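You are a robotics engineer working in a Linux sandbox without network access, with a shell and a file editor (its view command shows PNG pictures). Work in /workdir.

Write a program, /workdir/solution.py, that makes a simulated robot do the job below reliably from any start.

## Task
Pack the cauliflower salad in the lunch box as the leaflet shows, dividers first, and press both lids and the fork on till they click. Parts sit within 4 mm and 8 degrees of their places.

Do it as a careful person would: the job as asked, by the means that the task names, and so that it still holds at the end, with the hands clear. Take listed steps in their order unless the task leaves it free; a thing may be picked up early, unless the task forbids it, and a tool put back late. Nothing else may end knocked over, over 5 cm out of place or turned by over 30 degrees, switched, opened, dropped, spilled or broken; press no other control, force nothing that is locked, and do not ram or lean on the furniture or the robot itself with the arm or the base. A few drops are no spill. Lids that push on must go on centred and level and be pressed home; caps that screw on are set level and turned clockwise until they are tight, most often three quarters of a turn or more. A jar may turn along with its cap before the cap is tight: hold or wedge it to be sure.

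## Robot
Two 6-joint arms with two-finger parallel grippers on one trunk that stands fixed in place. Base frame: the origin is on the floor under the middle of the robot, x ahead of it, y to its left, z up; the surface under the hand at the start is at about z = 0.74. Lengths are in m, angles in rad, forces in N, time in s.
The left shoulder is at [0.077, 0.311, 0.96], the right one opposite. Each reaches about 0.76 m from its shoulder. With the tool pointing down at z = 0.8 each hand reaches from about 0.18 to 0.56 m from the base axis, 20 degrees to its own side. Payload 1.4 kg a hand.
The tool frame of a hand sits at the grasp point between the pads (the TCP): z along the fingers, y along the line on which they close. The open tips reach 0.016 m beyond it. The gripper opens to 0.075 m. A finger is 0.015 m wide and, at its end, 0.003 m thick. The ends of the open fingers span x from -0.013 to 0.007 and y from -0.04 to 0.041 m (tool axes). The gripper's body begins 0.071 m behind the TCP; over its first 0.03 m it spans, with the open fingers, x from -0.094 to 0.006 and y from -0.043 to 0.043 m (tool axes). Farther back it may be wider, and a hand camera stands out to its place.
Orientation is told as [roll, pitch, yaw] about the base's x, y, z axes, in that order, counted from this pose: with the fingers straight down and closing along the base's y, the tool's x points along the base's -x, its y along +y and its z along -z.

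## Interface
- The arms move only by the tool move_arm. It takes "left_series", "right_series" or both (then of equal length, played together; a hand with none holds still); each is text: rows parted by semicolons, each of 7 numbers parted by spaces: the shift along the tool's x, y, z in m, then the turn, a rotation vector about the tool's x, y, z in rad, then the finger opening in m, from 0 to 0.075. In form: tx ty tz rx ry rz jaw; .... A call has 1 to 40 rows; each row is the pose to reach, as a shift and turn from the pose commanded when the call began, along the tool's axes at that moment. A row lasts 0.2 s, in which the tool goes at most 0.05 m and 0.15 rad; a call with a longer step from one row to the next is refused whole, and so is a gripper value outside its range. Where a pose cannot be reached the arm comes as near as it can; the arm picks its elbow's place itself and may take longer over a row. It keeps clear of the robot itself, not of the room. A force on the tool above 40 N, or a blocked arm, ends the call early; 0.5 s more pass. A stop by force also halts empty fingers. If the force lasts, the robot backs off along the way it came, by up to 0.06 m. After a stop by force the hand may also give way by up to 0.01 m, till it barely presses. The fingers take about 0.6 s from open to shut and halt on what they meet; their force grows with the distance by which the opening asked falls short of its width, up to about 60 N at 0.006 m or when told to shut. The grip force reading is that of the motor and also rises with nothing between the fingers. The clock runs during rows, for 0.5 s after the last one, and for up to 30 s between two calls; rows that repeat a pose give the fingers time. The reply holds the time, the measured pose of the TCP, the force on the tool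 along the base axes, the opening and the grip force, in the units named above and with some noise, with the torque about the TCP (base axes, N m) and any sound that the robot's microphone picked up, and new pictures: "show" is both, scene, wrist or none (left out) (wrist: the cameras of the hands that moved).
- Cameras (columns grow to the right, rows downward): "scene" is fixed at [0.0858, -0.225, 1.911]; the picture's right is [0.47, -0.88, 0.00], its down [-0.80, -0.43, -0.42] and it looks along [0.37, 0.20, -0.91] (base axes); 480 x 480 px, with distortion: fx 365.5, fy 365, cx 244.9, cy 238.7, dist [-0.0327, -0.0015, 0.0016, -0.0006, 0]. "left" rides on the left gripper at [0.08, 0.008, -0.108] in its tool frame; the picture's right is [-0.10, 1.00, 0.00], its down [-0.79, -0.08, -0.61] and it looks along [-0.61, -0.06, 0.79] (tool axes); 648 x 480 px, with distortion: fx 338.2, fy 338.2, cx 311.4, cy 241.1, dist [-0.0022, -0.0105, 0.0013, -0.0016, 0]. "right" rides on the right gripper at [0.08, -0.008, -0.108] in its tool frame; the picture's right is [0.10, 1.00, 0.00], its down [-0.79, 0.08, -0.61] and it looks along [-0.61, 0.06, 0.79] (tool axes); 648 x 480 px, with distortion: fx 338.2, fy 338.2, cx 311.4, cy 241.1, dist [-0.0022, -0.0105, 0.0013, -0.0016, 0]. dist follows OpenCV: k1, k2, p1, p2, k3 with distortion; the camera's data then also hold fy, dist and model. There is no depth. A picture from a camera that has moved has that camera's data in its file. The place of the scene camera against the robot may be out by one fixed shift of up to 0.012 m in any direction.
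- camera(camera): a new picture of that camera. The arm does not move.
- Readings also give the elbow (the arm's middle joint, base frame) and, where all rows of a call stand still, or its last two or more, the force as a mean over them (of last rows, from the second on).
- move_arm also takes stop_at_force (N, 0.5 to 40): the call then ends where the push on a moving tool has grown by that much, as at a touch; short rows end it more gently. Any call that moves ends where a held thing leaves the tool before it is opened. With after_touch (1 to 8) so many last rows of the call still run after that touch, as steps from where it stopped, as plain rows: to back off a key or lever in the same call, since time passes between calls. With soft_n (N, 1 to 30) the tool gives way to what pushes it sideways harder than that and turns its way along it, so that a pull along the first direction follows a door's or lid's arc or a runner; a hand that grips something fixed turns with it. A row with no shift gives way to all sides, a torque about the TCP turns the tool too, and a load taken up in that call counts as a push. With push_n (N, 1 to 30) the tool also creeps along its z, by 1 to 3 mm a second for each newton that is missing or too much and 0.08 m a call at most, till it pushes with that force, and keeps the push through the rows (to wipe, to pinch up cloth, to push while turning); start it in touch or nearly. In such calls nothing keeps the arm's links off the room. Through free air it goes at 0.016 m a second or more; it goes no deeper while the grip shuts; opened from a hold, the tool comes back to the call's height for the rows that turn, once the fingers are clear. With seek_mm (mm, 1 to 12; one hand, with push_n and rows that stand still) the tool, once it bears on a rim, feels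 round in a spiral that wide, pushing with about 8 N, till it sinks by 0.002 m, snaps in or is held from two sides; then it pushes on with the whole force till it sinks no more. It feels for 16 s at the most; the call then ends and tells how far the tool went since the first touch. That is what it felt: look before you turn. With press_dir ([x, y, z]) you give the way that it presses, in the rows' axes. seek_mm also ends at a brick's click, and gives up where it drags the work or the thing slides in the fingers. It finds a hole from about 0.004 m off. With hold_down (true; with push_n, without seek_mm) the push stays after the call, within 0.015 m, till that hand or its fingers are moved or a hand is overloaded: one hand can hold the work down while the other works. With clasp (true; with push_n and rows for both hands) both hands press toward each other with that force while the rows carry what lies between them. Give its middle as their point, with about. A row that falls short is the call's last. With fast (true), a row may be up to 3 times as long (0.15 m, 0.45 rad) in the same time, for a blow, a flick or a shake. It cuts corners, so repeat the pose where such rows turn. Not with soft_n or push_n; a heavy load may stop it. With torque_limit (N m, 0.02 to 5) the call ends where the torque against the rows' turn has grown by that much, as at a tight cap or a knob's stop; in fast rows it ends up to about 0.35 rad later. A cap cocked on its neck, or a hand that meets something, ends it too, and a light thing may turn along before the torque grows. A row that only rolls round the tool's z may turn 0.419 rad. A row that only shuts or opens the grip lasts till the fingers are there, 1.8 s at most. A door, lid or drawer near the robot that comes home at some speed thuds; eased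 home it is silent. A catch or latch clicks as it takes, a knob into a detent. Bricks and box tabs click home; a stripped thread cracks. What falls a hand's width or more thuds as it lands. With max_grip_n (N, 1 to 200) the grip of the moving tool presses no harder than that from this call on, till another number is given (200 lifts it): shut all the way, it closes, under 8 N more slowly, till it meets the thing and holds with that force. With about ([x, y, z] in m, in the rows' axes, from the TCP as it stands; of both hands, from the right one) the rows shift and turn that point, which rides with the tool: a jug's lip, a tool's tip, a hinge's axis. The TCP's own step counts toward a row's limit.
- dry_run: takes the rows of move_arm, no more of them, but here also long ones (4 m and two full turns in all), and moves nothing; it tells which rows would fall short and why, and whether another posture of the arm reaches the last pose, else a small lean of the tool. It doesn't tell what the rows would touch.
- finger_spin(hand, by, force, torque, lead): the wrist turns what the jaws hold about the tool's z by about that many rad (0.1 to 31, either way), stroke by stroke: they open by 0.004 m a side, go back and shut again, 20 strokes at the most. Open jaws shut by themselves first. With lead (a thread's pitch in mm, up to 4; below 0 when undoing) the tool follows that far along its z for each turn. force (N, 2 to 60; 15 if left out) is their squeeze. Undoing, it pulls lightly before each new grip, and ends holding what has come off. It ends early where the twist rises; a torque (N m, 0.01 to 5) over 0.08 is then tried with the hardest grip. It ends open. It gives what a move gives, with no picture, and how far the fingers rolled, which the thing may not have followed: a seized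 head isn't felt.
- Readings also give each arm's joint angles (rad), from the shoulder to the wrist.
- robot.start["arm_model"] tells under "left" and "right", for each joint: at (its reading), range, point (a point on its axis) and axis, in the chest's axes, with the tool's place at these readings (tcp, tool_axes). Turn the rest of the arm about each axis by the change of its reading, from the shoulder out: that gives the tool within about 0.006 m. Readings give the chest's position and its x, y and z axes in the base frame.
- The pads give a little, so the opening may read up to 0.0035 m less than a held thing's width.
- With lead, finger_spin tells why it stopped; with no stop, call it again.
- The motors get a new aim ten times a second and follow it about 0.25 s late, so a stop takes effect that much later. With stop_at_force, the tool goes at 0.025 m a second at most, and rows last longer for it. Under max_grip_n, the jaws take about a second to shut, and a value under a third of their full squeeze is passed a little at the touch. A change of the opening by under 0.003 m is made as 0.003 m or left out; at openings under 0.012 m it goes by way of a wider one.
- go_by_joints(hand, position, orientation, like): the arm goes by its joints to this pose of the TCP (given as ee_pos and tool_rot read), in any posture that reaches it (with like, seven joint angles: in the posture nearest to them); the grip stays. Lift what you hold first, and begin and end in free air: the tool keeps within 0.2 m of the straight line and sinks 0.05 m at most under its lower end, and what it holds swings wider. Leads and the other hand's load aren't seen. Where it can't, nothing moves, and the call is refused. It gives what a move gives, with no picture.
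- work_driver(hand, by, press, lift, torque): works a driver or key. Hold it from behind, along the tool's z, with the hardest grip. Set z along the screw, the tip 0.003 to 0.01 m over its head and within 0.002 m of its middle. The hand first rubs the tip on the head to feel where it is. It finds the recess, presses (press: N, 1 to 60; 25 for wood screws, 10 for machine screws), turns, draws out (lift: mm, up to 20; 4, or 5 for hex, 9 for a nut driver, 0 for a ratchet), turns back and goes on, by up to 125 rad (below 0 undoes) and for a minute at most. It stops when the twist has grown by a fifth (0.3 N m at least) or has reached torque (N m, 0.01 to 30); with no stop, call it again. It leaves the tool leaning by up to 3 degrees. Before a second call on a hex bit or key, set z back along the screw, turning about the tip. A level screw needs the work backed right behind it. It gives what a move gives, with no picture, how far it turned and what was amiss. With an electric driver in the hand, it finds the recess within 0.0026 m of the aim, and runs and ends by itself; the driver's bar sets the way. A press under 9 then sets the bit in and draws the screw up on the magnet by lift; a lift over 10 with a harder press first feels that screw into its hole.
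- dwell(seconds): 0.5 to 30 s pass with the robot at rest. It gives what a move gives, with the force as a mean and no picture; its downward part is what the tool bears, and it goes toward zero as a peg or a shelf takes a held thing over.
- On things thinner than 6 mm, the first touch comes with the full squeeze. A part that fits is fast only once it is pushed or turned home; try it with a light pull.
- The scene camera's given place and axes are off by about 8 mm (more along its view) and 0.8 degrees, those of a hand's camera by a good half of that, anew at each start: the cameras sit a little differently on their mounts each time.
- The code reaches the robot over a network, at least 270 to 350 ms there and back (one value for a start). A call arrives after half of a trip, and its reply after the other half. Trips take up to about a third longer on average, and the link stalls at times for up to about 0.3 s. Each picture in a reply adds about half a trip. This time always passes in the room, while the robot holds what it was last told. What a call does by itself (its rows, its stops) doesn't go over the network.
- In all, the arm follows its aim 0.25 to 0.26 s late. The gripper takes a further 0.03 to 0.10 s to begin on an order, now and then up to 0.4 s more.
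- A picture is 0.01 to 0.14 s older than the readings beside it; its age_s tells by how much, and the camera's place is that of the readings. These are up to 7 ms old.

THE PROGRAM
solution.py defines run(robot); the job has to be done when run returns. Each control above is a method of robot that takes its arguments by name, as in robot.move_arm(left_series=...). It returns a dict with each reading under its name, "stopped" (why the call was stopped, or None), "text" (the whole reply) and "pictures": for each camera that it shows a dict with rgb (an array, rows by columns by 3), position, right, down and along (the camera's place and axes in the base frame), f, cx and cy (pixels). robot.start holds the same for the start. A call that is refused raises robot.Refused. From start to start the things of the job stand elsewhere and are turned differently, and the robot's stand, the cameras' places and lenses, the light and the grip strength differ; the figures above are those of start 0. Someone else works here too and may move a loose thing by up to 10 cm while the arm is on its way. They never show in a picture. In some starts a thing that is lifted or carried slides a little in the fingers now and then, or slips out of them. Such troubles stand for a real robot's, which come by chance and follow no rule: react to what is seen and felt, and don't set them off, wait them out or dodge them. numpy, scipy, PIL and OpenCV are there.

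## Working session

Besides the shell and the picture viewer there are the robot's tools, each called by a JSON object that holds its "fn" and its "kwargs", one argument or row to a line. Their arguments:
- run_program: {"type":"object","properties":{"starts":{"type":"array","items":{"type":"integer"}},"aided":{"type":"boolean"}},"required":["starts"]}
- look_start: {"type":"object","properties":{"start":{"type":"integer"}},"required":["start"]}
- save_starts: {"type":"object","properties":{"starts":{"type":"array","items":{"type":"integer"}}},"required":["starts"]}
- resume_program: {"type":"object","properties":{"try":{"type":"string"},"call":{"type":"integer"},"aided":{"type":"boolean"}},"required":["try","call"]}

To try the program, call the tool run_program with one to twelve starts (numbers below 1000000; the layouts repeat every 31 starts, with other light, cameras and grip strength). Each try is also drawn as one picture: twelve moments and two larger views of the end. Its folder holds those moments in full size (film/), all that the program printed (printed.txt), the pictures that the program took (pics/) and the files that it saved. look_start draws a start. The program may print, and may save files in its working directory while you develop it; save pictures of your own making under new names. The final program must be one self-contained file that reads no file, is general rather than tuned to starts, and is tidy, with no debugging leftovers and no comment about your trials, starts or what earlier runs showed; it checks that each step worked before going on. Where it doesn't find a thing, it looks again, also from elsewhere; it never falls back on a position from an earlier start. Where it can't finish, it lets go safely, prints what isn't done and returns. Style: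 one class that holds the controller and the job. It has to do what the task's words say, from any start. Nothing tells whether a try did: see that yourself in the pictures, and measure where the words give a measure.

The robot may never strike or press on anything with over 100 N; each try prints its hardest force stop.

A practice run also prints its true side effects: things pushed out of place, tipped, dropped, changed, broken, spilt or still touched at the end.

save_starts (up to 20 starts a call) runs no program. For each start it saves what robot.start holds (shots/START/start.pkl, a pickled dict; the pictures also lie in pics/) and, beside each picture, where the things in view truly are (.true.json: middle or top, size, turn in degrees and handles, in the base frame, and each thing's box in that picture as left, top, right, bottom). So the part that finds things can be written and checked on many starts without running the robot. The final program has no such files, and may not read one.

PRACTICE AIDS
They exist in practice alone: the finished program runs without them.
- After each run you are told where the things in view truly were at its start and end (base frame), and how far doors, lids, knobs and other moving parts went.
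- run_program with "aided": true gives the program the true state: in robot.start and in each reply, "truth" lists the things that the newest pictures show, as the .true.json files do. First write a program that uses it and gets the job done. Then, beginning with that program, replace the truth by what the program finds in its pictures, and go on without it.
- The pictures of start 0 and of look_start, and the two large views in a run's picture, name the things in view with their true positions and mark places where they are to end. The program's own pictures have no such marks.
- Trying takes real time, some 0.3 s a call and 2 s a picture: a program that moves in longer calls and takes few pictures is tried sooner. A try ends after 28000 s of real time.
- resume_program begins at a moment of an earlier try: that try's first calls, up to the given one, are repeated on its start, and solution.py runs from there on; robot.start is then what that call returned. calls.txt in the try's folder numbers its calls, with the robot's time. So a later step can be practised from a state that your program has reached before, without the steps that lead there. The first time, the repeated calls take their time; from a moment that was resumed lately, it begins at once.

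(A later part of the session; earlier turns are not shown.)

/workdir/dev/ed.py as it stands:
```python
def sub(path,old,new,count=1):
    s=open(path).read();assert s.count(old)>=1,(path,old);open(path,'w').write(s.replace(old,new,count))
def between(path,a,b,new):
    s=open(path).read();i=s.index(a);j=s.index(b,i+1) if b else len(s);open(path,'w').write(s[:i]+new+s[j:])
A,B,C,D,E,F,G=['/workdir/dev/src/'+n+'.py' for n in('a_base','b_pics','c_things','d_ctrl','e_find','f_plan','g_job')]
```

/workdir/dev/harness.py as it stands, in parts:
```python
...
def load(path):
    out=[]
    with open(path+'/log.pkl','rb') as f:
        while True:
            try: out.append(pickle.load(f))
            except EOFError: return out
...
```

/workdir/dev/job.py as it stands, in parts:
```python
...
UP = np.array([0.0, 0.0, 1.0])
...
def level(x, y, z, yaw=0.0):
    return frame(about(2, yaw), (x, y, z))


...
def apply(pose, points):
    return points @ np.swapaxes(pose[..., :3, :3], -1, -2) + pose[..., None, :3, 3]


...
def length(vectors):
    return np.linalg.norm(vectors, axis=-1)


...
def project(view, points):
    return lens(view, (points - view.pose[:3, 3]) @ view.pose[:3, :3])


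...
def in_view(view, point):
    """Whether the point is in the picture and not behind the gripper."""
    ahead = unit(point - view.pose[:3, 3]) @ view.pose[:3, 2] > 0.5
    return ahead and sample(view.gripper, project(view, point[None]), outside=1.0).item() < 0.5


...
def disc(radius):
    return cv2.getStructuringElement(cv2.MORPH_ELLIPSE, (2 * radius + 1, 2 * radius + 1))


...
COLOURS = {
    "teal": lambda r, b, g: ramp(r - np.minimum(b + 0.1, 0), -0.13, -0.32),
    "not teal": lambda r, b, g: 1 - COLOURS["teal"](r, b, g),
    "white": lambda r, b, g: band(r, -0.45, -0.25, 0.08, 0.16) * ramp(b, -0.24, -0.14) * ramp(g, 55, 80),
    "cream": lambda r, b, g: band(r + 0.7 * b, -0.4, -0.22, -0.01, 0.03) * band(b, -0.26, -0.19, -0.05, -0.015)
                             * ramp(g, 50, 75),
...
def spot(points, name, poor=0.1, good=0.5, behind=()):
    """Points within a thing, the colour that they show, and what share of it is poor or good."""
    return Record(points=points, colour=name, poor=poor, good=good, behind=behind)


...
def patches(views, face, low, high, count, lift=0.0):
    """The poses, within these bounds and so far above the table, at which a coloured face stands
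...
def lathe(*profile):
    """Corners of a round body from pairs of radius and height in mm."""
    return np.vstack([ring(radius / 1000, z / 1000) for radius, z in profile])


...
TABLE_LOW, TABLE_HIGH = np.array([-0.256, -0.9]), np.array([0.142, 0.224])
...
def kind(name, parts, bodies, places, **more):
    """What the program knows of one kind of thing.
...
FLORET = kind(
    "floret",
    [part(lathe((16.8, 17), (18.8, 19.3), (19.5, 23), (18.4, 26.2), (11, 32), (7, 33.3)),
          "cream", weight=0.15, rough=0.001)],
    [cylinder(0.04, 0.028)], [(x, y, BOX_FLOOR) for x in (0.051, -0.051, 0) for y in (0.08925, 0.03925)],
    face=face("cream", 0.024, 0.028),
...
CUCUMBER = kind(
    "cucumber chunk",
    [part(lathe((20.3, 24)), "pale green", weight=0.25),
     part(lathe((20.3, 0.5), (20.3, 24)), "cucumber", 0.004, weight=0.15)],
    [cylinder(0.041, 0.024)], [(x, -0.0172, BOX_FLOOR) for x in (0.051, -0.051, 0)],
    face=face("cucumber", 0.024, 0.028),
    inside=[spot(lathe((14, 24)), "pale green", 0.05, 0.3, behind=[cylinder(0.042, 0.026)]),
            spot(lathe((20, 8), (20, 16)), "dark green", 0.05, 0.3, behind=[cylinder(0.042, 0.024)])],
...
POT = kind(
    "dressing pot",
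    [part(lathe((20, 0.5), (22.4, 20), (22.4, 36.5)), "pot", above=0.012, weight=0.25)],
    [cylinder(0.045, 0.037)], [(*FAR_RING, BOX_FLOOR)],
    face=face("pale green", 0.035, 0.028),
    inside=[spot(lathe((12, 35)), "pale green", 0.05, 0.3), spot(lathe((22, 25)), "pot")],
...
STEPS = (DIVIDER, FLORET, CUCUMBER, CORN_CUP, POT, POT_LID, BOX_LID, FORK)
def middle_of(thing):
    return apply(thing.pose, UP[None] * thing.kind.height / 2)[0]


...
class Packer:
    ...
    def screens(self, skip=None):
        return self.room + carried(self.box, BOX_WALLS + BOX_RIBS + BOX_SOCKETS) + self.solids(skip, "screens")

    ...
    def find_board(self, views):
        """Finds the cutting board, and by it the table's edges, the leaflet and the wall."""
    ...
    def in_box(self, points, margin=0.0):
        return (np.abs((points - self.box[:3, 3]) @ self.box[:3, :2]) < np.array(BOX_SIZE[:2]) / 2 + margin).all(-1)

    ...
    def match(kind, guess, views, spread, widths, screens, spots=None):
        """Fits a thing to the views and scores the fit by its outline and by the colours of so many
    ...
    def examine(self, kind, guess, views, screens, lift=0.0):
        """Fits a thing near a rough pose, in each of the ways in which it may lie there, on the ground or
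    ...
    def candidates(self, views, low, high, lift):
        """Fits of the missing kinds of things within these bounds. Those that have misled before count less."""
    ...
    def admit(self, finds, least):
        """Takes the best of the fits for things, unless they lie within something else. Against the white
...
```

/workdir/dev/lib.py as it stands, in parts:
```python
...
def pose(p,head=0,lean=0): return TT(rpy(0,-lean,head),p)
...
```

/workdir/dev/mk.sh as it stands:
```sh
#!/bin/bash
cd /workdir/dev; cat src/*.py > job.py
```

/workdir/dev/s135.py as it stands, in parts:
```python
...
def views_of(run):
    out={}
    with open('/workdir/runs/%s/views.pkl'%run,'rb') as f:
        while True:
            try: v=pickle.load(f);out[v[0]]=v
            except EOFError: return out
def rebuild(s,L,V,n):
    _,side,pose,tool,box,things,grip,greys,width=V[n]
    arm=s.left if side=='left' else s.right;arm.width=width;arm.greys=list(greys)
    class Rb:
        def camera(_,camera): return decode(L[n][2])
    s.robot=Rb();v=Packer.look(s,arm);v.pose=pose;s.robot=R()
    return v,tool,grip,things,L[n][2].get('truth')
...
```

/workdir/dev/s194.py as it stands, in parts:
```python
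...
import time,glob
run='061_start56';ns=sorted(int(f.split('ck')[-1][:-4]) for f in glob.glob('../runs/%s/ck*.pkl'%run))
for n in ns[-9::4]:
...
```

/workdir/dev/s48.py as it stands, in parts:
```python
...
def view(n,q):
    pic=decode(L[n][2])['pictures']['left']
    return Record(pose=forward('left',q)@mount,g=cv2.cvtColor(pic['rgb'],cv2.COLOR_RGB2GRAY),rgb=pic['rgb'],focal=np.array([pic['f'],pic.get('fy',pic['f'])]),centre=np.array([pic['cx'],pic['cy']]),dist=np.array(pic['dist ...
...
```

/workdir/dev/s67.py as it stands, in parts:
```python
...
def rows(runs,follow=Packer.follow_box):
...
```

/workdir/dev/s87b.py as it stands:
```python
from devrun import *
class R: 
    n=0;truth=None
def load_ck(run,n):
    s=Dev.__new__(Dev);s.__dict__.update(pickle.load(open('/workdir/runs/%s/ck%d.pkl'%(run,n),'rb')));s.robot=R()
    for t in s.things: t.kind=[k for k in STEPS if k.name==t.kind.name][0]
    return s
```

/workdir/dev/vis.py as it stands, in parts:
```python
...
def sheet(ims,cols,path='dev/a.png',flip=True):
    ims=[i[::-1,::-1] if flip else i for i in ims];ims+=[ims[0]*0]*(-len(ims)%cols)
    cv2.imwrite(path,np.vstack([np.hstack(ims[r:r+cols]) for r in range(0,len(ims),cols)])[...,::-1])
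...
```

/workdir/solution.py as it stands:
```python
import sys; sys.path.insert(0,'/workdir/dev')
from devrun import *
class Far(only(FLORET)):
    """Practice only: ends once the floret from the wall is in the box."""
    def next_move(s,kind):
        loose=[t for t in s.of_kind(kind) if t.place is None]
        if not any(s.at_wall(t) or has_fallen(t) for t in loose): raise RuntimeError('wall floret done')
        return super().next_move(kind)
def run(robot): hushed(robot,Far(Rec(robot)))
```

```bash
cd /workdir/runs; cp ../dev/final_v1.py ../solution.py; for s in 87 180; do echo == $s; grep -v -E "  (down|let go|grip)" 062_start$s/dev.txt | sed -E "s/admit \[.{90,}\] \[/admit [...] [/" | cut -c1-230; done; tail -22 062_start122/dev.txt | cut -c1-150
```

```text
== 87
52 SURVEY
71   admit [('cucumb', 0.45), ('cucumb', 0.16), ('cucumb', 0.18), ('cucumb', 0.66), ('cucumb', 0.56)] [('cucumber chunk', 'e[-47.8, -7.5, 47.5] t8/0')]
71   missing [] unsure ['floret', 'floret', 'floret', 'cucumber chunk']
71 STUDY floret [0.336 0.464]
78   studied [0.89] e[0.1, 0.0, -0.3] t0/0
78 STUDY floret [0.663 0.245]
84   studied [0.61, 0.74, 0.42, 0.48, 0.68, 0.47, 0.41, 0.24, 0.42, 0.34, 0.26, 0.41] e[1.3, 1.2, -1.0] t68/63
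84 STUDY floret [0.482 0.136]
90   admit [('floret', 0.25), ('floret', 0.18)] []
90   admit [('floret', 0.25)] []
90 SURVEY
109   admit [('cucumb', 0.19), ('cucumb', 0.15), ('cucumb', 0.16), ('cucumb', 0.62), ('cucumb', 0.54)] [('cucumber chunk', 'e[-48.5, -7.1, 47.9] t8/0')]
109   missing [] unsure ['floret', 'floret', 'cucumber chunk']
109   studied [0.0, 0.13, 0.11, 0.0, 0.0, 0.0, 0.0, 0.0, 0.13] e[27.8, -150.6, -8.7] t0/0
109 STUDY floret [0.336 0.462]
116   studied [0.89] e[0.2, -0.3, -0.3] t0/0
116 STUDY floret [0.677 0.245]
122   admit [('floret', 0.66), ('floret', 0.4)] []
122   studied [0.24, 0.06, 0.33, 0.38, 0.27, 0.4, 0.28, 0.25, 0.16, 0.22, 0.32] e[-2.7, 0.9, 0.6] t66/63
122 PICK floret [0.453 0.288] left cost2.6 direct
124   confirm floret 1 sc0.95 seen1.00 d [0.7, 1.1, 0.0] e[-0.1, 1.9, -0.6] t0/0
153   confirm floret 1 sc0.88 seen0.67 d [0.1, 0.8, -0.1] est[-0.0, 0.8, -0.1] t0 TRUE[0.8, -0.2, 0.3] t0
153 PICK floret [0.663 0.245] left cost21.4 [0.53 0.22]
155   confirm floret 1 sc0.84 seen1.00 d [-0.1, 1.2, -0.1] e[-2.8, 2.1, 0.5] t66/63
179 STUDY floret [0.529 0.22 ]
185   admit [('floret', 0.62), ('floret', 0.62), ('floret', 0.48), ('floret', 0.3), ('floret', 0.38)] [('floret', 'e[0.0, -0.2, -0.8] t64/63')]
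185   studied [0.02, 0.06] e[-23.0, 8.0, 0.7] t0/63
185 STUDY floret [0.537 0.212]
191   studied [0.52, 0.7, 0.25, 0.49, 0.68, 0.25, 0.23, 0.24, 0.32, 0.32, 0.3, 0.38] e[-0.5, -0.3, 0.1] t62/63
191 PICK floret [0.537 0.212] left cost17.1 [0.49 0.14]
193   confirm floret 1 sc0.74 seen1.00 d [-1.3, 0.3, 0.0] e[-1.8, 0.0, 0.1] t62/63
214 STUDY floret [0.489 0.14 ]
220   admit [('floret', 0.35), ('floret', 0.24), ('floret', 0.34), ('floret', 0.29)] []
220   admit [('floret', 0.25)] []
220 SURVEY
239   admit [('cucumb', 0.49), ('cucumb', 0.15), ('cucumb', 0.19), ('cucumb', 0.25)] []
259   admit [...] [('floret', 'e[0.1, -0.6, -0.2] t0/0'), ('floret', 'e[-62.5, 23.7, -0.6] t0/154')]
259   admit [('cucumb', 0.16)] []
279   admit [...] [('floret', 'e[-1.0, 0.3, -0.3] t0/0'), ('floret', 'e[1.1, 0.1, -0.9] t65/154')]
279   admit [('cucumb', 0.28), ('cucumb', 0.15)] []
279   missing [('cucumber chunk', 1)] unsure ['floret', 'floret']
279   studied [0.0, 0.0] e[-43.0, 24.0, -0.3] t0/154
279 STUDY floret [0.336 0.463]
286   studied [0.89] e[0.2, -0.1, -0.3] t0/0
286 STUDY floret [0.544 0.105]
292   admit [...] []
292   admit [('floret', 0.32), ('floret', 0.4), ('floret', 0.2), ('cucumb', 0.29), ('floret', 0.31)] []
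292   studied [0.0, 0.0] e[2.1, -1.8, -1.9] t64/154
292 PICK floret [0.545 0.104] left cost3.5 [0.43 0.14]
294   confirm floret 1 sc0.60 seen1.00 d [0.6, 0.2, -0.1] e[2.7, -1.6, -2.0] t64/154
317 STUDY floret [0.429 0.14 ]
323   admit [...] [('cucumber chunk', 'e[0.3, 0.0, -0.6] t0/0')]
323   admit [('floret', 0.27), ('floret', 0.19), ('floret', 0.26), ('floret', 0.16)] []
323   studied [0.11, 0.13, 0.12, 0.12, 0.1, 0.14, 0.03, 0.09, 0.12] e[-0.9, 0.1, 0.4] t64/63
323 PICK floret [0.413 0.119] left cost3.5 [0.53 0.22]
325   confirm floret 1 sc0.85 seen0.83 d [-0.9, 0.3, -0.0] e[-1.9, 0.3, 0.4] t64/63
347 STUDY floret [0.529 0.22 ]
353   studied [0.82, 0.19, 0.75, 0.32, 0.26, 0.31, 0.27, 0.21, 0.26, 0.33, 0.2] e[-0.5, -0.0, -0.3] t0/0
Stopped: wall floret done
Not done: divider, floret, cucumber chunk, corn cup, dressing pot, dressing pot lid, lunch box lid, fork
354 END 951 263
== 180
52 SURVEY
71   admit [('cucumb', 0.18), ('cucumb', 0.17), ('cucumb', 0.17), ('cucumb', 0.21), ('cucumb', 0.15)] []
91   admit [...] [('floret', 'e[-0.7, -1.8, 0.1] t0/0'), ('floret', 'e[-2.4, -2.4, -0.5] t0/0'), ('floret', 'e[-6.8, 0.1, 0.7] t68/63'), ('fork', ''), ('floret', 'e[27.9, -150.8, -7.9] t0/0'), ('floret', 'e[2.9, 0.0, -4.7] t12/0')
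91   admit [] []
111   admit [...] [('floret', 'e[-7.9, 1.7, 1.4] t65/63'), ('fork', 'e[0.3, -0.4, -3.2] t175/0'), ('floret', 'e[26.7, -150.5, -8.4] t0/0'), ('floret', 'e[-2.0, 0.7, -0.7] t0/0')]
111   admit [('cucumb', 0.16)] []
111   missing [('cucumber chunk', 1)] unsure ['floret', 'fork', 'floret', 'floret']
111 STUDY floret [0.658 0.246]
118   studied [0.51, 0.7, 0.31, 0.45, 0.67, 0.46, 0.26, 0.2, 0.35, 0.32, 0.27, 0.3] e[-4.3, 0.9, -1.2] t67/63
118 STUDY floret [0.481 0.137]
124   admit [('floret', 0.29), ('floret', 0.24), ('cucumb', 0.92), ('cucumb', 0.7)] [('cucumber chunk', 'e[0.0, -1.1, -0.9] t0/0')]
124   admit [('floret', 0.25)] []
124 SURVEY
143   admit [('cucumb', 0.15), ('cucumb', 0.17)] []
163   admit [...] [('floret', 'e[-0.7, -1.8, 0.0] t0/0'), ('floret', 'e[-16.0, -3.2, 7.7] t0/63'), ('floret', 'e[28.0, -151.1, -8.0] t0/0'), ('fork', '')]
163   admit [('cucumb', 0.15)] []
183   admit [...] [('fork', 'e[0.1, -1.0, -0.6] t0/0'), ('floret', 'e[-7.6, 1.5, 1.1] t66/63'), ('floret', 'e[0.3, -0.8, -1.4] t67/0')]
183   admit [] []
183   missing [('cucumber chunk', 1)] unsure ['floret', 'floret']
183   studied [0.0, 0.01] e[26.7, -150.5, -8.4] t0/0
183 STUDY floret [0.658 0.246]
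190   admit [('floret', 0.68), ('floret', 0.22)] []
190   studied [0.0, 0.0] e[-4.5, 0.7, -1.6] t68/63
190 STUDY floret [0.559 0.295]
196   admit [...] []
196   studied [0.01, 0.0, 0.23, 0.03, 0.21, 0.15, 0.0, 0.0, 0.03, 0.25, 0.12] e[-2.1, -0.6, -1.6] t0/0
196 PICK floret [0.452 0.287] left cost2.6 direct
198   confirm floret 1 sc0.90 seen1.00 d [1.4, -2.0, 0.0] e[-0.7, -2.1, -0.7] t0/0
226   confirm floret 1 sc0.85 seen0.70 d [-0.7, 0.7, -0.1] est[-0.8, 0.7, -0.1] t0 TRUE[-0.1, -1.1, 0.3] t0
226 PICK floret [0.661 0.244] left cost23.2 [0.53 0.22]
228   confirm floret 1 sc0.81 seen1.00 d [-0.0, 0.6, -0.1] e[-4.5, 1.3, -1.7] t68/63
253 STUDY floret [0.527 0.22 ]
259   admit [...] [('floret', 'e[-0.7, -1.6, -0.8] t68/63')]
259   admit [] []
259   studied [0.01, 0.01] e[-24.2, -11.0, 0.7] t0/63
259 STUDY floret [0.539 0.219]
265   admit [...] []
265   admit [] []
265   studied [0.0, 0.01] e[-0.2, -0.9, -1.8] t68/63
265 PICK floret [0.54  0.219] left cost17.0 [0.43 0.14]
267   confirm floret 1 sc0.67 seen1.00 d [-0.4, -0.1, -0.0] e[-0.7, -1.0, -1.8] t68/63
289 STUDY floret [0.427 0.14 ]
295   admit [('floret', 0.57), ('floret', 0.26), ('floret', 0.39), ('cucumb', 0.81), ('cucumb', 0.78)] [('cucumber chunk', 'e[0.6, -1.6, -1.1] t0/0'), ('floret', 'e[1.7, 0.6, 0.5] t66/63')]
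295   studied [0.05, 0.14, 0.06, 0.08, 0.0, 0.0, 0.0, 0.08, 0.08] e[-5.2, 21.0, 0.7] t0/63
295 STUDY floret [0.433 0.135]
301   admit [('floret', 0.61), ('floret', 0.52), ('floret', 0.44), ('floret', 0.17)] []
301   admit [('floret', 0.26), ('floret', 0.29), ('floret', 0.16), ('floret', 0.18)] []
301   studied [0.02, 0.03] e[2.8, 0.3, -0.6] t65/63
301 PICK floret [0.434 0.134] right cost6.0 [0.39 0.08]
304   confirm floret 1 sc0.89 seen0.63 d [-1.5, 1.4, 0.2] e[1.2, 1.7, -0.3] t65/63
327 STUDY floret [0.387 0.08 ]
335   studied [0.83, 0.35, 0.24, 0.27, 0.25, 0.34, 0.28, 0.17, 0.31] e[0.4, -1.2, -0.3] t0/0
Stopped: wall floret done
Not done: divider, floret, cucumber chunk, corn cup, dressing pot, dressing pot lid, lunch box lid, fork
336 END 955 281
184   let go est[-0.3, 0.1, 2.5] t1 F [5.0, -3.0, -3.0]
187   confirm floret 1 sc0.94 seen1.00 d [-1.3, -0.8, -0.0] est[-1.3, -0.8, -0.0] t0 TRUE[-1.5, -0.5, 0.3] t0
187 PICK floret [0.578 0.304] left cost5.1 [ 0.39 -0.14]
189   confirm floret 1 sc0.86 seen1.00 d [0.7, -1.8, -0.1] e[0.4, -1.8, -2.7] t0/29
197   down [-0.0, 0.2, -1.3] [0.0, -0.1, 0.4] att [-0.0, 48.0, 0.0] F [-0.0, 0.0, 3.0]
201   grip sc0.63 seen0.80 w 37.2 d [-0.5, -0.0, -0.4] [0.0, -0.0, -0.0] e[0.2, -0.9, 1.3] t0/33
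209   down [0.7, 1.0, 1.7] [0.6, 0.1, -0.4] att [-0.0, 48.0, 0.0] F [1.0, -2.0, 3.0]
211 STUDY floret [ 0.388 -0.14 ]
218   admit [('floret', 0.65), ('floret', 0.15), ('floret', 0.25)] []
218   admit [('floret', 0.23), ('floret', 0.17), ('floret', 0.21)] []
218   studied [0.02, 0.04] e[-1.8, -1.2, 1.1] t67/65
218 PICK floret [ 0.38  -0.139] right cost16.7 [ 0.39 -0.14]
220   confirm floret 1 sc0.79 seen1.00 d [0.7, -1.4, 0.1] e[-1.0, -2.6, 1.2] t67/65
226   down [-1.8, -1.0, -0.4] [0.2, -0.3, -0.3] att [2.0, 9.0, -1.0] F [1.0, 0.0, 2.0]
230   grip sc0.56 seen0.75 w 36.6 d [0.9, 0.0, 0.8] [-0.0, 0.1, 0.0] e[1.2, -2.0, 0.0] t63/61
235   down [0.4, 0.8, 0.2] [-0.2, 0.8, 0.7] att [90.0, 14.0, -0.0] F [-0.0, 0.0, 2.0]
237 STUDY floret [ 0.388 -0.14 ]
243   admit [('floret', 0.64), ('floret', 0.2), ('floret', 0.18)] [('floret', 'e[-0.2, -1.8, 1.1] t0/66')]
243   studied [0.0, 0.0] e[-2.5, -24.0, 1.7] t0/66
Stopped: wall floret done
Not done: divider, floret, cucumber chunk, corn cup, dressing pot, dressing pot lid, lunch box lid, fork
244 END 569 87
```

```bash
cd /workdir/dev; cat s172.py; sed -n 55,100p src/b_pics.py; grep -n "^def patches" -A45 src/b_pics.py
```

```text
from s135 import *
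import job,glob,re
for run in sys.argv[1:]:
    L=load('/workdir/runs/'+run);V=views_of(run);f='/workdir/runs/%s/dev.txt'%run
    txt=open(f if os.path.exists(f) else f.replace('dev.txt','printed.txt')).read()
    m=int(re.search(r'(\d+) SURVEY',txt).group(1));s=load_ck(run,int(re.search(r'(\d+)   missing',txt).group(1)));old=s.things;b0=s.board
    views=[rebuild(s,L,V,n)[0] for n in [n for n in sorted(V) if n>m][:9]];s.things=[];s.say=lambda *a:0;c=time.process_time()
    ok=s.find_board(views);s.detect(views,s.box[:3,3],1.0,.3)
    d=[min([length(middle_of(t)-middle_of(o)) for o in old if o.kind is t.kind]) for t in s.things]
    print(run,ok,mm(length(s.board[:3,3]-b0[:3,3])),len(s.things),'maxd',mm(max(d)),s.things[np.argmax(d)].kind.name,'unsure',sum(not t.sure for t in s.things),sum(not t.sure for t in old),'%ds'%(time.process_time()-c),flush=True)
    return [np.argwhere(labels == i)[:, ::-1] for i in order if stats[i, cv2.CC_STAT_AREA] >= least]


def band(values, a, b, c, d):
    return ramp(values, a, b) * ramp(values, d, c)


def colour(view, name):
    """How well each pixel matches a named colour, from 0 to 1."""
    if name not in view.colours:
        r, g, b = np.moveaxis(cv2.GaussianBlur(view.image, (0, 0), 0.7) + 6, -1, 0)
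        view.colours[name] = COLOURS[name](np.log(r / g), np.log(b / g), g).astype(np.float16)
    return view.colours[name].astype(np.float32)


# By the logarithms of red and of blue over green, and by brightness, in pictures that give the gripper this grey.
GRIPPER_GREY = 42.5
COLOURS = {
    "teal": lambda r, b, g: ramp(r - np.minimum(b + 0.1, 0), -0.13, -0.32),
    "not teal": lambda r, b, g: 1 - COLOURS["teal"](r, b, g),
    "white": lambda r, b, g: band(r, -0.45, -0.25, 0.08, 0.16) * ramp(b, -0.24, -0.14) * ramp(g, 55, 80),
    "cream": lambda r, b, g: band(r + 0.7 * b, -0.4, -0.22, -0.01, 0.03) * band(b, -0.26, -0.19, -0.05, -0.015)
                             * ramp(g, 50, 75),
    "pale green": lambda r, b, g: band(r, -0.33, -0.24, -0.03, 0.03) * band(b, -0.62, -0.52, -0.17, -0.09)
                                  * ramp(g, 65, 95),
    "stalk": lambda r, b, g: ramp(r + b, -0.11, -0.16) * band(b, -0.5, -0.4, -0.15, -0.11)
                             * band(r, -0.3, -0.2, 0.12, 0.17),
    "dark green": lambda r, b, g: band(r - 0.3 * b, -0.42, -0.3, 0.3, 0.4) * ramp(r + b, -0.1, -0.22) * ramp(g, 85, 60),
    "cucumber": lambda r, b, g: np.maximum(COLOURS["pale green"](r, b, g), COLOURS["dark green"](r, b, g)),
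    "pot": lambda r, b, g: np.maximum(COLOURS["pale green"](r, b, g), COLOURS["white"](r, b, g)),
    "green": lambda r, b, g: ramp(r, 0.0, -0.2) * ramp(b, -0.45, -0.62) * ramp(g, 25, 40),
    "yellow": lambda r, b, g: band(r, -0.2, -0.05, 0.4, 0.48) * ramp(b, -0.45, -0.7),
    "orange": lambda r, b, g: ramp(r, 0.27, 0.4) * ramp(b + 3 * r, -0.1, 0.2),
}


def cleared(view):
    """The view with the contrast restored that the box's hazy lid takes away."""
    image = np.clip(125 + 1.7 * (view.image - 125), 0, 255)
    return Record(**{**vars(view), "image": image, "colours": {}, "ceiling": 255})


def gripper_mask(view, mount, jaw):
    """Where the fingers and the gripper's body cover the picture."""
    cuts = finger(jaw, np.array([16.0, 3, -10, -19, -31, -50, -70]))
    pieces = [np.vstack(pair) * (1, side, 1) for pair in zip(cuts, cuts[1:]) for side in (1, -1)]
287:def patches(views, face, low, high, count, lift=0.0):
288-    """The poses, within these bounds and so far above the table, at which a coloured face stands
289-    out most from its surround."""
290-    cell = 0.002
291-    rim = int(max(face.size) / 2 / cell) + 12
292-    steps = np.arange(-rim, rim + 1) * cell
293-    xs, ys = (np.arange(a + steps[0], b + steps[-1], cell) for a, b in zip(low, high))
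294-    seen = evidence(views, face.colour, xs, ys, face.height + lift)
295-    seen = cv2.morphologyEx(seen, cv2.MORPH_CLOSE, disc(3))     # glare leaves holes
296-    xs, ys, scores = xs[rim:-rim], ys[rim:-rim], []
297-    yaws = np.arange(0, np.pi, 0.05) if face.size[0] != face.size[1] else [0.0]
298-    for yaw in yaws:
299-        shape = solid(level(0, 0, -0.5, yaw), (*face.size, 1), face.corner)
300-        gap = distance(grid(steps, steps, [0]), shape).reshape(len(steps), -1)
301-        inside, around = gap < 0, (gap > 0.012) & (gap < 0.022)
302-        kernel = np.float32(inside / inside.sum() - 0.8 * around / around.sum())
303-        scores.append(cv2.filter2D(seen, -1, kernel)[rim:-rim, rim:-rim])
304-    score, turn, poses = np.max(scores, 0), np.argmax(scores, 0), []
305-    while len(poses) < count and score.max() > 0.2:
306-        i, j = np.unravel_index(score.argmax(), score.shape)
307-        poses.append(level(xs[i], ys[j], TABLE + lift, yaws[turn[i, j]]))
308-        shape = solid(raised(poses[-1], -0.5), (*face.size, 1), face.corner)
309-        score[distance(grid(xs, ys, [TABLE]), shape).reshape(score.shape) < 0.016] = 0
310-    return poses
```

```bash
cd /workdir/dev; cat > s195.py <<'E'
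from s135 import *
import job,glob,re
ims=[]
for run in sys.argv[1:]:
    L=load('/workdir/runs/'+run);V=views_of(run);txt=open('/workdir/runs/%s/dev.txt'%run).read()
    m=int(re.search(r'(\d+) SURVEY',txt).group(1));s=load_ck(run,int(re.search(r'(\d+)   missing',txt).group(1)))
    views=[rebuild(s,L,V,n)[0] for n in [n for n in sorted(V) if n>m][:9]];s.things=[];s.say=lambda *a:0
    low,high=s.board[:2,3]+TABLE_LOW,s.board[:2,3]+TABLE_HIGH;p=np.array([.481,.137,.74])
    G=patches(views,CUCUMBER.face,low,high,16)
    print(run,[(i,g[:2,3].round(3).tolist()) for i,g in enumerate(G)])
    F=s.candidates(views,low,high,0.)
    print([(f.kind.name[:6],round(float(f.score),2),round(float(f.share),2),round(float(f.seen),2),np.round(f.fills,2).tolist(),mm(f.pose[:3,3]-p)) for f in F if length(f.pose[:3,3]-p)<.04])
    f=s.examine(CUCUMBER,level(*p),views,s.screens());print('true',[(round(float(f.score),2),round(float(f.share),2),round(float(f.seen),2),np.round(f.fills,2).tolist()) for f in s.last_finds[:3]])
    vs=sorted([v for v in views if in_view(v,p+UP*.024)],key=lambda v:length(v.pose[:3,3]-p))[:4]
    for k in range(4):
        if k>=len(vs): ims.append(np.zeros((360,360,3)));continue
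        v=vs[k];im=np.ascontiguousarray(np.clip(v.image*1.2,0,255).astype(np.uint8));u=project(v,(p+UP*.02)[None])[0]
        ims.append(cv2.resize(cv2.getRectSubPix(im,(120,120),tuple(map(float,u))),None,fx=3,fy=3))
sheet(ims,4)
E
OMP_NUM_THREADS=1 python s195.py 062_start87 062_start180 062_start56 062_start118
```

```text
062_start87 [(0, [0.4, 0.361]), (1, [0.438, 0.207]), (2, [0.332, 0.297]), (3, [0.478, 0.137]), (4, [0.658, 0.245]), (5, [0.61, 0.381]), (6, [0.448, 0.139]), (7, [0.458, -0.105]), (8, [0.624, 0.025]), (9, [0.552, 0.093]), (10, [0.378, 0.469]), (11, [0.458, -0.299])]
[('floret', 0.54, 0.97, 0.73, [0.93, 0.59], [0.8, -0.6, -0.4]), ('cucumb', 0.2, 0.76, 0.7, [0.27, 1.0], [0.7, -0.4, -1.4]), ('dressi', 0.11, 0.11, 0.74, [1.0, 0.97], [-8.6, -1.4, -1.3])]
true [(0.2, 0.76, 0.7, [0.27, 1.0]), (0.06, 0.51, 0.67, [0.75, 0.17]), (0.09, 0.28, 0.79, [0.75, 0.48])]
062_start180 [(0, [0.434, 0.208]), (1, [0.48, 0.132]), (2, [0.394, 0.362]), (3, [0.33, 0.288]), (4, [0.658, 0.244]), (5, [0.452, 0.144]), (6, [0.62, 0.024]), (7, [0.456, -0.102]), (8, [0.426, 0.096]), (9, [0.612, -0.006])]
[('floret', 0.55, 0.73, 1.0, [1.0, 0.75], [1.4, -0.4, 0.2]), ('cucumb', 0.03, 0.26, 0.63, [0.75, 0.15], [-17.5, -1.5, 20.5]), ('dressi', 0.25, 0.45, 0.85, [0.56, 1.0], [-7.1, -15.0, -0.4])]
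true [(0.0, 0.64, 0.62, [0.0, 1.0]), (0.04, 0.4, 0.52, [0.75, 0.14])]
062_start56 [(0, [0.436, 0.208]), (1, [0.466, 0.142]), (2, [0.396, 0.364]), (3, [0.658, 0.246]), (4, [0.33, 0.286]), (5, [0.608, 0.382]), (6, [0.468, 0.112]), (7, [0.458, -0.102]), (8, [0.622, 0.024]), (9, [0.548, 0.094])]
[('floret', 0.74, 0.98, 0.78, [1.0, 0.75], [0.6, -0.1, 0.0]), ('cucumb', 0.36, 0.36, 0.82, [1.0, 1.0], [-9.1, 0.2, 0.1]), ('dressi', 0.32, 0.35, 0.71, [1.0, 0.9], [-14.7, -4.2, -0.1])]
true [(0.0, 0.78, 0.72, [0.0, 1.0]), (0.0, 0.26, 0.7, [0.75, 0.0])]
062_start118 [(0, [0.33, 0.295]), (1, [0.4, 0.365]), (2, [0.474, 0.137]), (3, [0.444, 0.211]), (4, [0.662, 0.243]), (5, [0.42, 0.193]), (6, [0.622, 0.023])]
[('cucumb', 0.94, 0.94, 0.81, [1.0, 1.0], [-0.1, -0.7, -1.4]), ('dressi', 0.26, 0.28, 0.87, [1.0, 0.92], [-7.2, 3.5, -1.5])]
true [(0.95, 0.95, 0.75, [1.0, 1.0])]
```

View /workdir/dev/a.png

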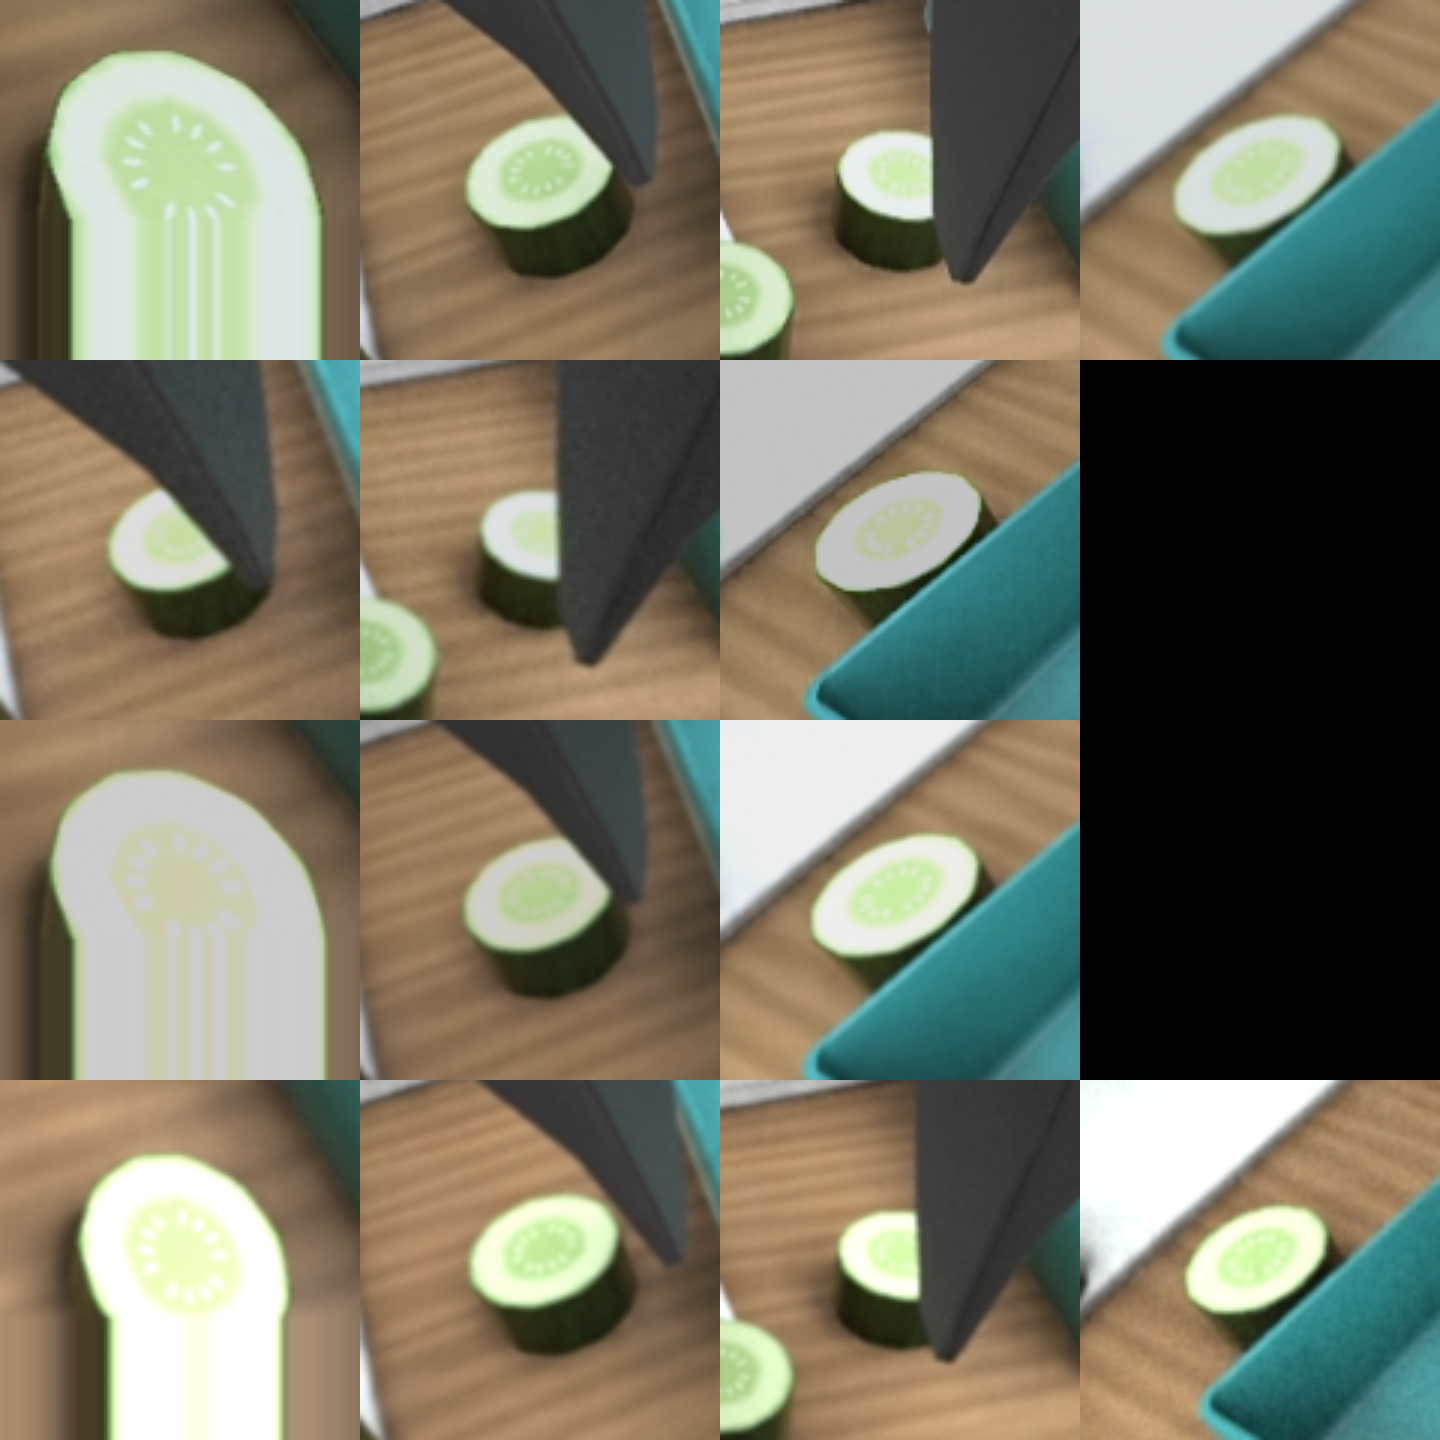

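```bash
cd /workdir/dev; cat > e_.py <<'E'
from ed import *
sub(C,'spot(lathe((14, 24)), "pale green"','spot(lathe((5, 24), (14, 24)), "pale green"')
E
python e_.py; ./mk.sh; ls ../runs/*/log.pkl | wc -l; ls ../runs/*/log.pkl | tail -40 | tr '\n' ' '
cat > s196.py <<'E'
from s135 import *
import job,glob,re,json
for run in sys.argv[1:]:
    L=load('/workdir/runs/'+run);V=views_of(run);f='/workdir/runs/%s/dev.txt'%run
    txt=open(f if os.path.exists(f) else f.replace('dev.txt','printed.txt')).read()
    m=int(re.search(r'(\d+) SURVEY',txt).group(1));s=load_ck(run,int(re.search(r'(\d+)   missing',txt).group(1)))
    ns=[n for n in sorted(V) if n>m][:9];views=[rebuild(s,L,V,n)[0] for n in ns];s.things=[];s.say=lambda *a:0
    T=L[0][2]['truth']+[t for n in ns for t in L[n][2].get('truth') or []]
    ok=s.find_board(views);low,high=s.board[:2,3]+TABLE_LOW,s.board[:2,3]+TABLE_HIGH
    F=s.candidates(views,low,high,0.);s.admit(F,.3)
    err=lambda t:min([length(middle_of(t)-x['centre']) for x in T if x['name']==NAMES.get(t.kind.name,t.kind.name)],default=0)
    o=[]
    for k in (CUCUMBER,FLORET):
        o+=[k.name[:4],'true',sorted(round(float(f.score),2) for f in F if f.kind is k and any(f.pose is t.pose for t in s.things) and err(f)<.012)[:3],'false',max([round(float(f.score),2) for f in F if f.kind is k and err(f)>.025],default=0)]
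    print(run,len(s.things),[(t.kind.name,mm(err(t))) for t in s.things if err(t)>.008],*o,flush=True)
E
(OMP_NUM_THREADS=1 python s196.py 062_start87 062_start180 062_start56 062_start118 062_start149 062_start122 060_start25 > o1.txt &  OMP_NUM_THREADS=1 python s196.py 061_start25 061_start56 061_start87 061_start29 061_start60 061_start91 060_start29 > o2.txt; wait); echo; cat o1.txt o2.txt
```

```text
75
../runs/041_start15/log.pkl ../runs/044_start65/log.pkl ../runs/047_start129/log.pkl ../runs/047_start131/log.pkl ../runs/048_start129/log.pkl ../runs/048_start131/log.pkl ../runs/050_start193/log.pkl ../runs/051_start162/log.pkl ../runs/051_start202/log.pkl ../runs/051_start47/log.pkl ../runs/051_start65/log.pkl ../runs/052_start156/log.pkl ../runs/052_start160/log.pkl ../runs/052_start162/log.pkl ../runs/052_start171/log.pkl ../runs/052_start47/log.pkl ../runs/052_start65/log.pkl ../runs/053_start156/log.pkl ../runs/053_start171/log.pkl ../runs/053_start193/log.pkl ../runs/053_start202/log.pkl ../runs/053_start65/log.pkl ../runs/054_start160/log.pkl ../runs/054_start165/log.pkl ../runs/054_start167/log.pkl ../runs/054_start171/log.pkl ../runs/060_start25/log.pkl ../runs/060_start29/log.pkl ../runs/061_start25/log.pkl ../runs/061_start29/log.pkl ../runs/061_start56/log.pkl ../runs/061_start60/log.pkl ../runs/061_start87/log.pkl ../runs/061_start91/log.pkl ../runs/062_start118/log.pkl ../runs/062_start122/log.pkl ../runs/062_start149/log.pkl ../runs/062_start180/log.pkl ../runs/062_start56/log.pkl ../runs/062_start87/log.pkl 
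062_start87 16 [] cucu true [0.76, 0.79, 0.8] false 0.17 flor true [0.5, 0.53, 0.69] false 0.54
062_start180 15 [('floret', 153.3)] cucu true [0.75, 0.76] false 0.16 flor true [0.49, 0.58, 0.59] false 0.55
062_start56 15 [('floret', 152.9)] cucu true [0.64, 0.71] false 0.17 flor true [0.61, 0.62, 0.65] false 0.74
062_start118 16 [] cucu true [0.86, 0.94, 0.99] false 0.01 flor true [0.65, 0.66, 0.72] false 0.22
062_start149 16 [] cucu true [0.81, 0.82, 0.87] false 0.1 flor true [0.61, 0.64, 0.69] false 0.18
062_start122 16 [] cucu true [0.92, 0.99, 1.0] false 0.0 flor true [0.63, 0.64, 0.65] false 0.22
060_start25 16 [] cucu true [0.94, 0.98, 0.98] false 0.12 flor true [0.66, 0.74, 0.74] false 0.22
061_start25 16 [] cucu true [0.89, 0.98, 0.99] false 0.07 flor true [0.66, 0.67, 0.71] false 0.19
061_start56 15 [] cucu true [0.66, 0.71, 0.72] false 0.18 flor true [0.57, 0.58, 0.62] false 0.58
061_start87 16 [] cucu true [0.78, 0.83, 0.87] false 0.07 flor true [0.52, 0.61, 0.68] false 0.56
061_start29 16 [] cucu true [0.71, 0.97, 0.99] false 0.23 flor true [0.62, 0.62, 0.64] false 0.19
061_start60 16 [] cucu true [0.9, 0.92, 0.99] false 0.2 flor true [0.66, 0.66, 0.69] false 0.23
061_start91 16 [] cucu true [0.71, 0.98, 0.99] false 0.01 flor true [0.63, 0.65, 0.67] false 0.19
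060_start29 16 [] cucu true [0.74, 0.98, 0.99] false 0.26 flor true [0.62, 0.63, 0.64] false 0.2
```

```bash
cd /workdir/dev; cp job.py job_before.py; cat > e_.py <<'E'
from ed import *
sub(B,'''        view.colours[name] = COLOURS[name](np.log(r / g), np.log(b / g), g).astype(np.float16)
    return view.colours[name].astype(np.float32)
''','''        shown = COLOURS[name](np.log(r / g), np.log(b / g), g)
        if name in ("pale green", "cucumber"):
            shown = np.maximum(shown, enclosed((g > view.ceiling) & (shown < 0.5), shown >= 0.5))
        view.colours[name] = shown.astype(np.float16)
    return view.colours[name].astype(np.float32)
''')
sub(B,'''def colour(view, name):
    """How well each pixel matches a named colour, from 0 to 1."""
''','''def enclosed(mask, surround):
    """Those patches of a mask whose rims lie mostly on the surround."""
    count, labels = cv2.connectedComponents(np.uint8(mask), connectivity=4)
    rims = cv2.dilate(np.float32(labels), disc(1)).astype(int)[~mask]
    return mask & (np.bincount(rims, surround[~mask] - 0.6, count) > 0)[labels]


def colour(view, name):
    """How well each pixel matches a named colour, from 0 to 1. A cucumber's cut face may be lost in glare."""
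''')
E
python e_.py; ./mk.sh; python - <<'E'
import glob,os,re
o=[]
for f in sorted(glob.glob('/workdir/runs/*/log.pkl')):
    d=os.path.dirname(f);t=d+'/dev.txt' if os.path.exists(d+'/dev.txt') else d+'/printed.txt'
    if os.path.exists(d+'/views.pkl') and os.path.exists(t):
        m=re.search(r'(\d+) SURVEY',open(t).read());o.append((os.path.basename(d),m and int(m.group(1)),os.path.getsize(f)>>20))
print(o)
E
(OMP_NUM_THREADS=1 python s196.py 062_start87 062_start180 062_start56 062_start118 062_start149 062_start122 060_start25 > o1.txt &  OMP_NUM_THREADS=1 python s196.py 061_start25 061_start56 061_start87 061_start29 061_start60 061_start91 060_start29 > o2.txt; wait); echo; cat o1.txt o2.txt
```

```text
[('017_start40', 686, 25), ('019_start40', None, 16), ('020_start40', None, 5), ('021_start40', None, 4), ('022_start40', None, 4), ('023_start40', None, 4), ('026_start34', None, 26), ('027_start37', 52, 33), ('032_start38', None, 11), ('036_start64', None, 24), ('037_start64', None, 16), ('041_start15', None, 7), ('044_start65', None, 6), ('047_start129', 54, 26), ('047_start131', 52, 22), ('048_start129', 54, 33), ('048_start131', 53, 22), ('050_start193', 54, 31), ('051_start162', None, 33), ('051_start202', None, 27), ('051_start47', None, 28), ('051_start65', None, 32), ('052_start156', 55, 23), ('052_start160', 52, 26), ('052_start162', 53, 23), ('052_start171', 54, 35), ('052_start47', 55, 25), ('052_start65', 54, 25), ('053_start156', 56, 20), ('053_start171', 54, 27), ('053_start193', 52, 22), ('053_start202', 57, 25), ('053_start65', 54, 23), ('054_start160', 55, 26), ('054_start165', 52, 24), ('054_start167', 52, 23), ('054_start171', 55, 23), ('060_start25', 53, 17), ('060_start29', 53, 20), ('061_start25', 52, 43), ('061_start29', 53, 47), ('061_start56',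 55, 75), ('061_start60', 53, 40), ('061_start87', 52, 52), ('061_start91', 53, 75), ('062_start118', 54, 28), ('062_start122', 53, 29), ('062_start149', 53, 33), ('062_start180', 52, 58), ('062_start56', 55, 28), ('062_start87', 52, 50)]

062_start87 16 [] cucu true [0.83, 0.84, 0.89] false 0.17 flor true [0.5, 0.53, 0.69] false 0.54
062_start180 16 [] cucu true [0.75, 0.76, 0.97] false 0.15 flor true [0.34, 0.49, 0.58] false 0.55
062_start56 16 [] cucu true [0.64, 0.68, 0.96] false 0.18 flor true [0.32, 0.61, 0.62] false 0.74
062_start118 16 [] cucu true [0.86, 0.93, 0.99] false 0.01 flor true [0.65, 0.66, 0.72] false 0.22
062_start149 16 [] cucu true [0.81, 0.82, 0.96] false 0.04 flor true [0.61, 0.64, 0.69] false 0.18
062_start122 16 [] cucu true [0.92, 0.99, 1.0] false 0.0 flor true [0.63, 0.64, 0.65] false 0.22
060_start25 16 [] cucu true [0.94, 0.98, 0.98] false 0.12 flor true [0.66, 0.74, 0.74] false 0.22
061_start25 16 [] cucu true [0.89, 0.98, 0.99] false 0.07 flor true [0.66, 0.67, 0.71] false 0.19
061_start56 15 [] cucu true [0.66, 0.71, 0.83] false 0.18 flor true [0.57, 0.58, 0.62] false 0.58
061_start87 16 [] cucu true [0.84, 0.85, 0.93] false 0.06 flor true [0.52, 0.61, 0.68] false 0.56
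061_start29 16 [] cucu true [0.71, 0.97, 0.99] false 0.23 flor true [0.62, 0.62, 0.64] false 0.19
061_start60 16 [] cucu true [0.91, 0.92, 0.99] false 0.2 flor true [0.66, 0.66, 0.69] false 0.23
061_start91 16 [] cucu true [0.7, 0.98, 0.99] false 0.01 flor true [0.63, 0.65, 0.67] false 0.19
060_start29 16 [] cucu true [0.77, 0.98, 0.99] false 0.26 flor true [0.62, 0.63, 0.64] false 0.2
```

```bash
cd /workdir/dev; cat > s197.py <<'E'
from s135 import *
import job,glob,re
new=job.enclosed;old=lambda m,s:m&False
tot=0;rows=[]
for run in sys.argv[1:]:
  try:
    L=load('/workdir/runs/'+run);V=views_of(run);cks=sorted(int(f.split('ck')[-1][:-4]) for f in glob.glob('../runs/%s/ck*.pkl'%run))
    s=load_ck(run,cks[0]);s.say=lambda *a:0
    off=min(V)-next(i for i,l in enumerate(L) if l[0]=='camera');L=[None]*off+L
    for n in [n for n in sorted(V) if n>cks[0]][:70]:
        v,tool,grip,things,T=rebuild(s,L,V,n)
        if (v.image[...,1]>v.ceiling-6).sum()<30: continue
        s.box=V[n][4];s.things=[Record(kind=[k for k in STEPS if k.name==t[0]][0],pose=t[1],place=t[2],held=t[3]) for t in things]
        cand=[t for t in s.things if t.kind in(CUCUMBER,POT) and not t.held and in_view(v,middle_of(t)) and length(v.pose[:3,3]-middle_of(t))<.3]
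        R=[]
        for fn in (old,new):
            job.enclosed=fn;v.colours={}
            R.append([s.match(t.kind,t.pose,[v],[.006,.006,.0015,.003,.003,1e-3],(20,12,6,4),s.screens(t)) for t in cand])
        for t,a,b in zip(cand,*R):
            tot+=1;d=length(a.pose[:3,3]-b.pose[:3,3])
            if (d>.0005 or abs(a.score-b.score)>.1) and max(a.score,b.score)>.25:
                C=[x['centre'] for x in T or [] if x['name']==t.kind.name]
                e=[min([length((apply(f.pose,UP[None]*t.kind.height/2)[0]-c)[:2]) for c in C],default=np.nan) for f in(a,b)]
                rows.append((run,n,t.kind.name[:4],bool(s.in_box(middle_of(t))),round(float(a.score),2),round(float(b.score),2),*mm(e)))
  except Exception as x: print(run,repr(x)[:60])
print(tot,len(rows));A=np.array([r[4:] for r in rows]);print('mean',np.nanmean(A,0))
for r in rows:
    if r[3] or r[5]<r[4]-.03 or r[7]>r[6]+.5: print(r)
E
(OMP_NUM_THREADS=1 python s197.py 017_start40 019_start40 026_start34 027_start37 032_start38 036_start64 037_start64 041_start15 044_start65 047_start129 047_start131 050_start193 051_start162 051_start202 051_start47 051_start65 062_start87 > o1.txt &  OMP_NUM_THREADS=1 python s197.py 052_start156 052_start160 052_start162 052_start171 052_start47 052_start65 053_start202 054_start165 054_start167 061_start56 061_start91 062_start180 062_start149 > o2.txt; wait); cat o1.txt o2.txt
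```

```text
650 6
mean [0.495  0.935  3.2833 4.8833]
('051_start47', 92, 'cucu', False, 0.17, 0.99, 2.0, 6.5)
('051_start47', 120, 'cucu', False, 0.75, 0.96, 4.5, 5.5)
('051_start47', 127, 'cucu', False, 0.18, 0.99, 1.9, 6.2)
126 5
mean [0.716 0.876 1.42  1.38 ]
```

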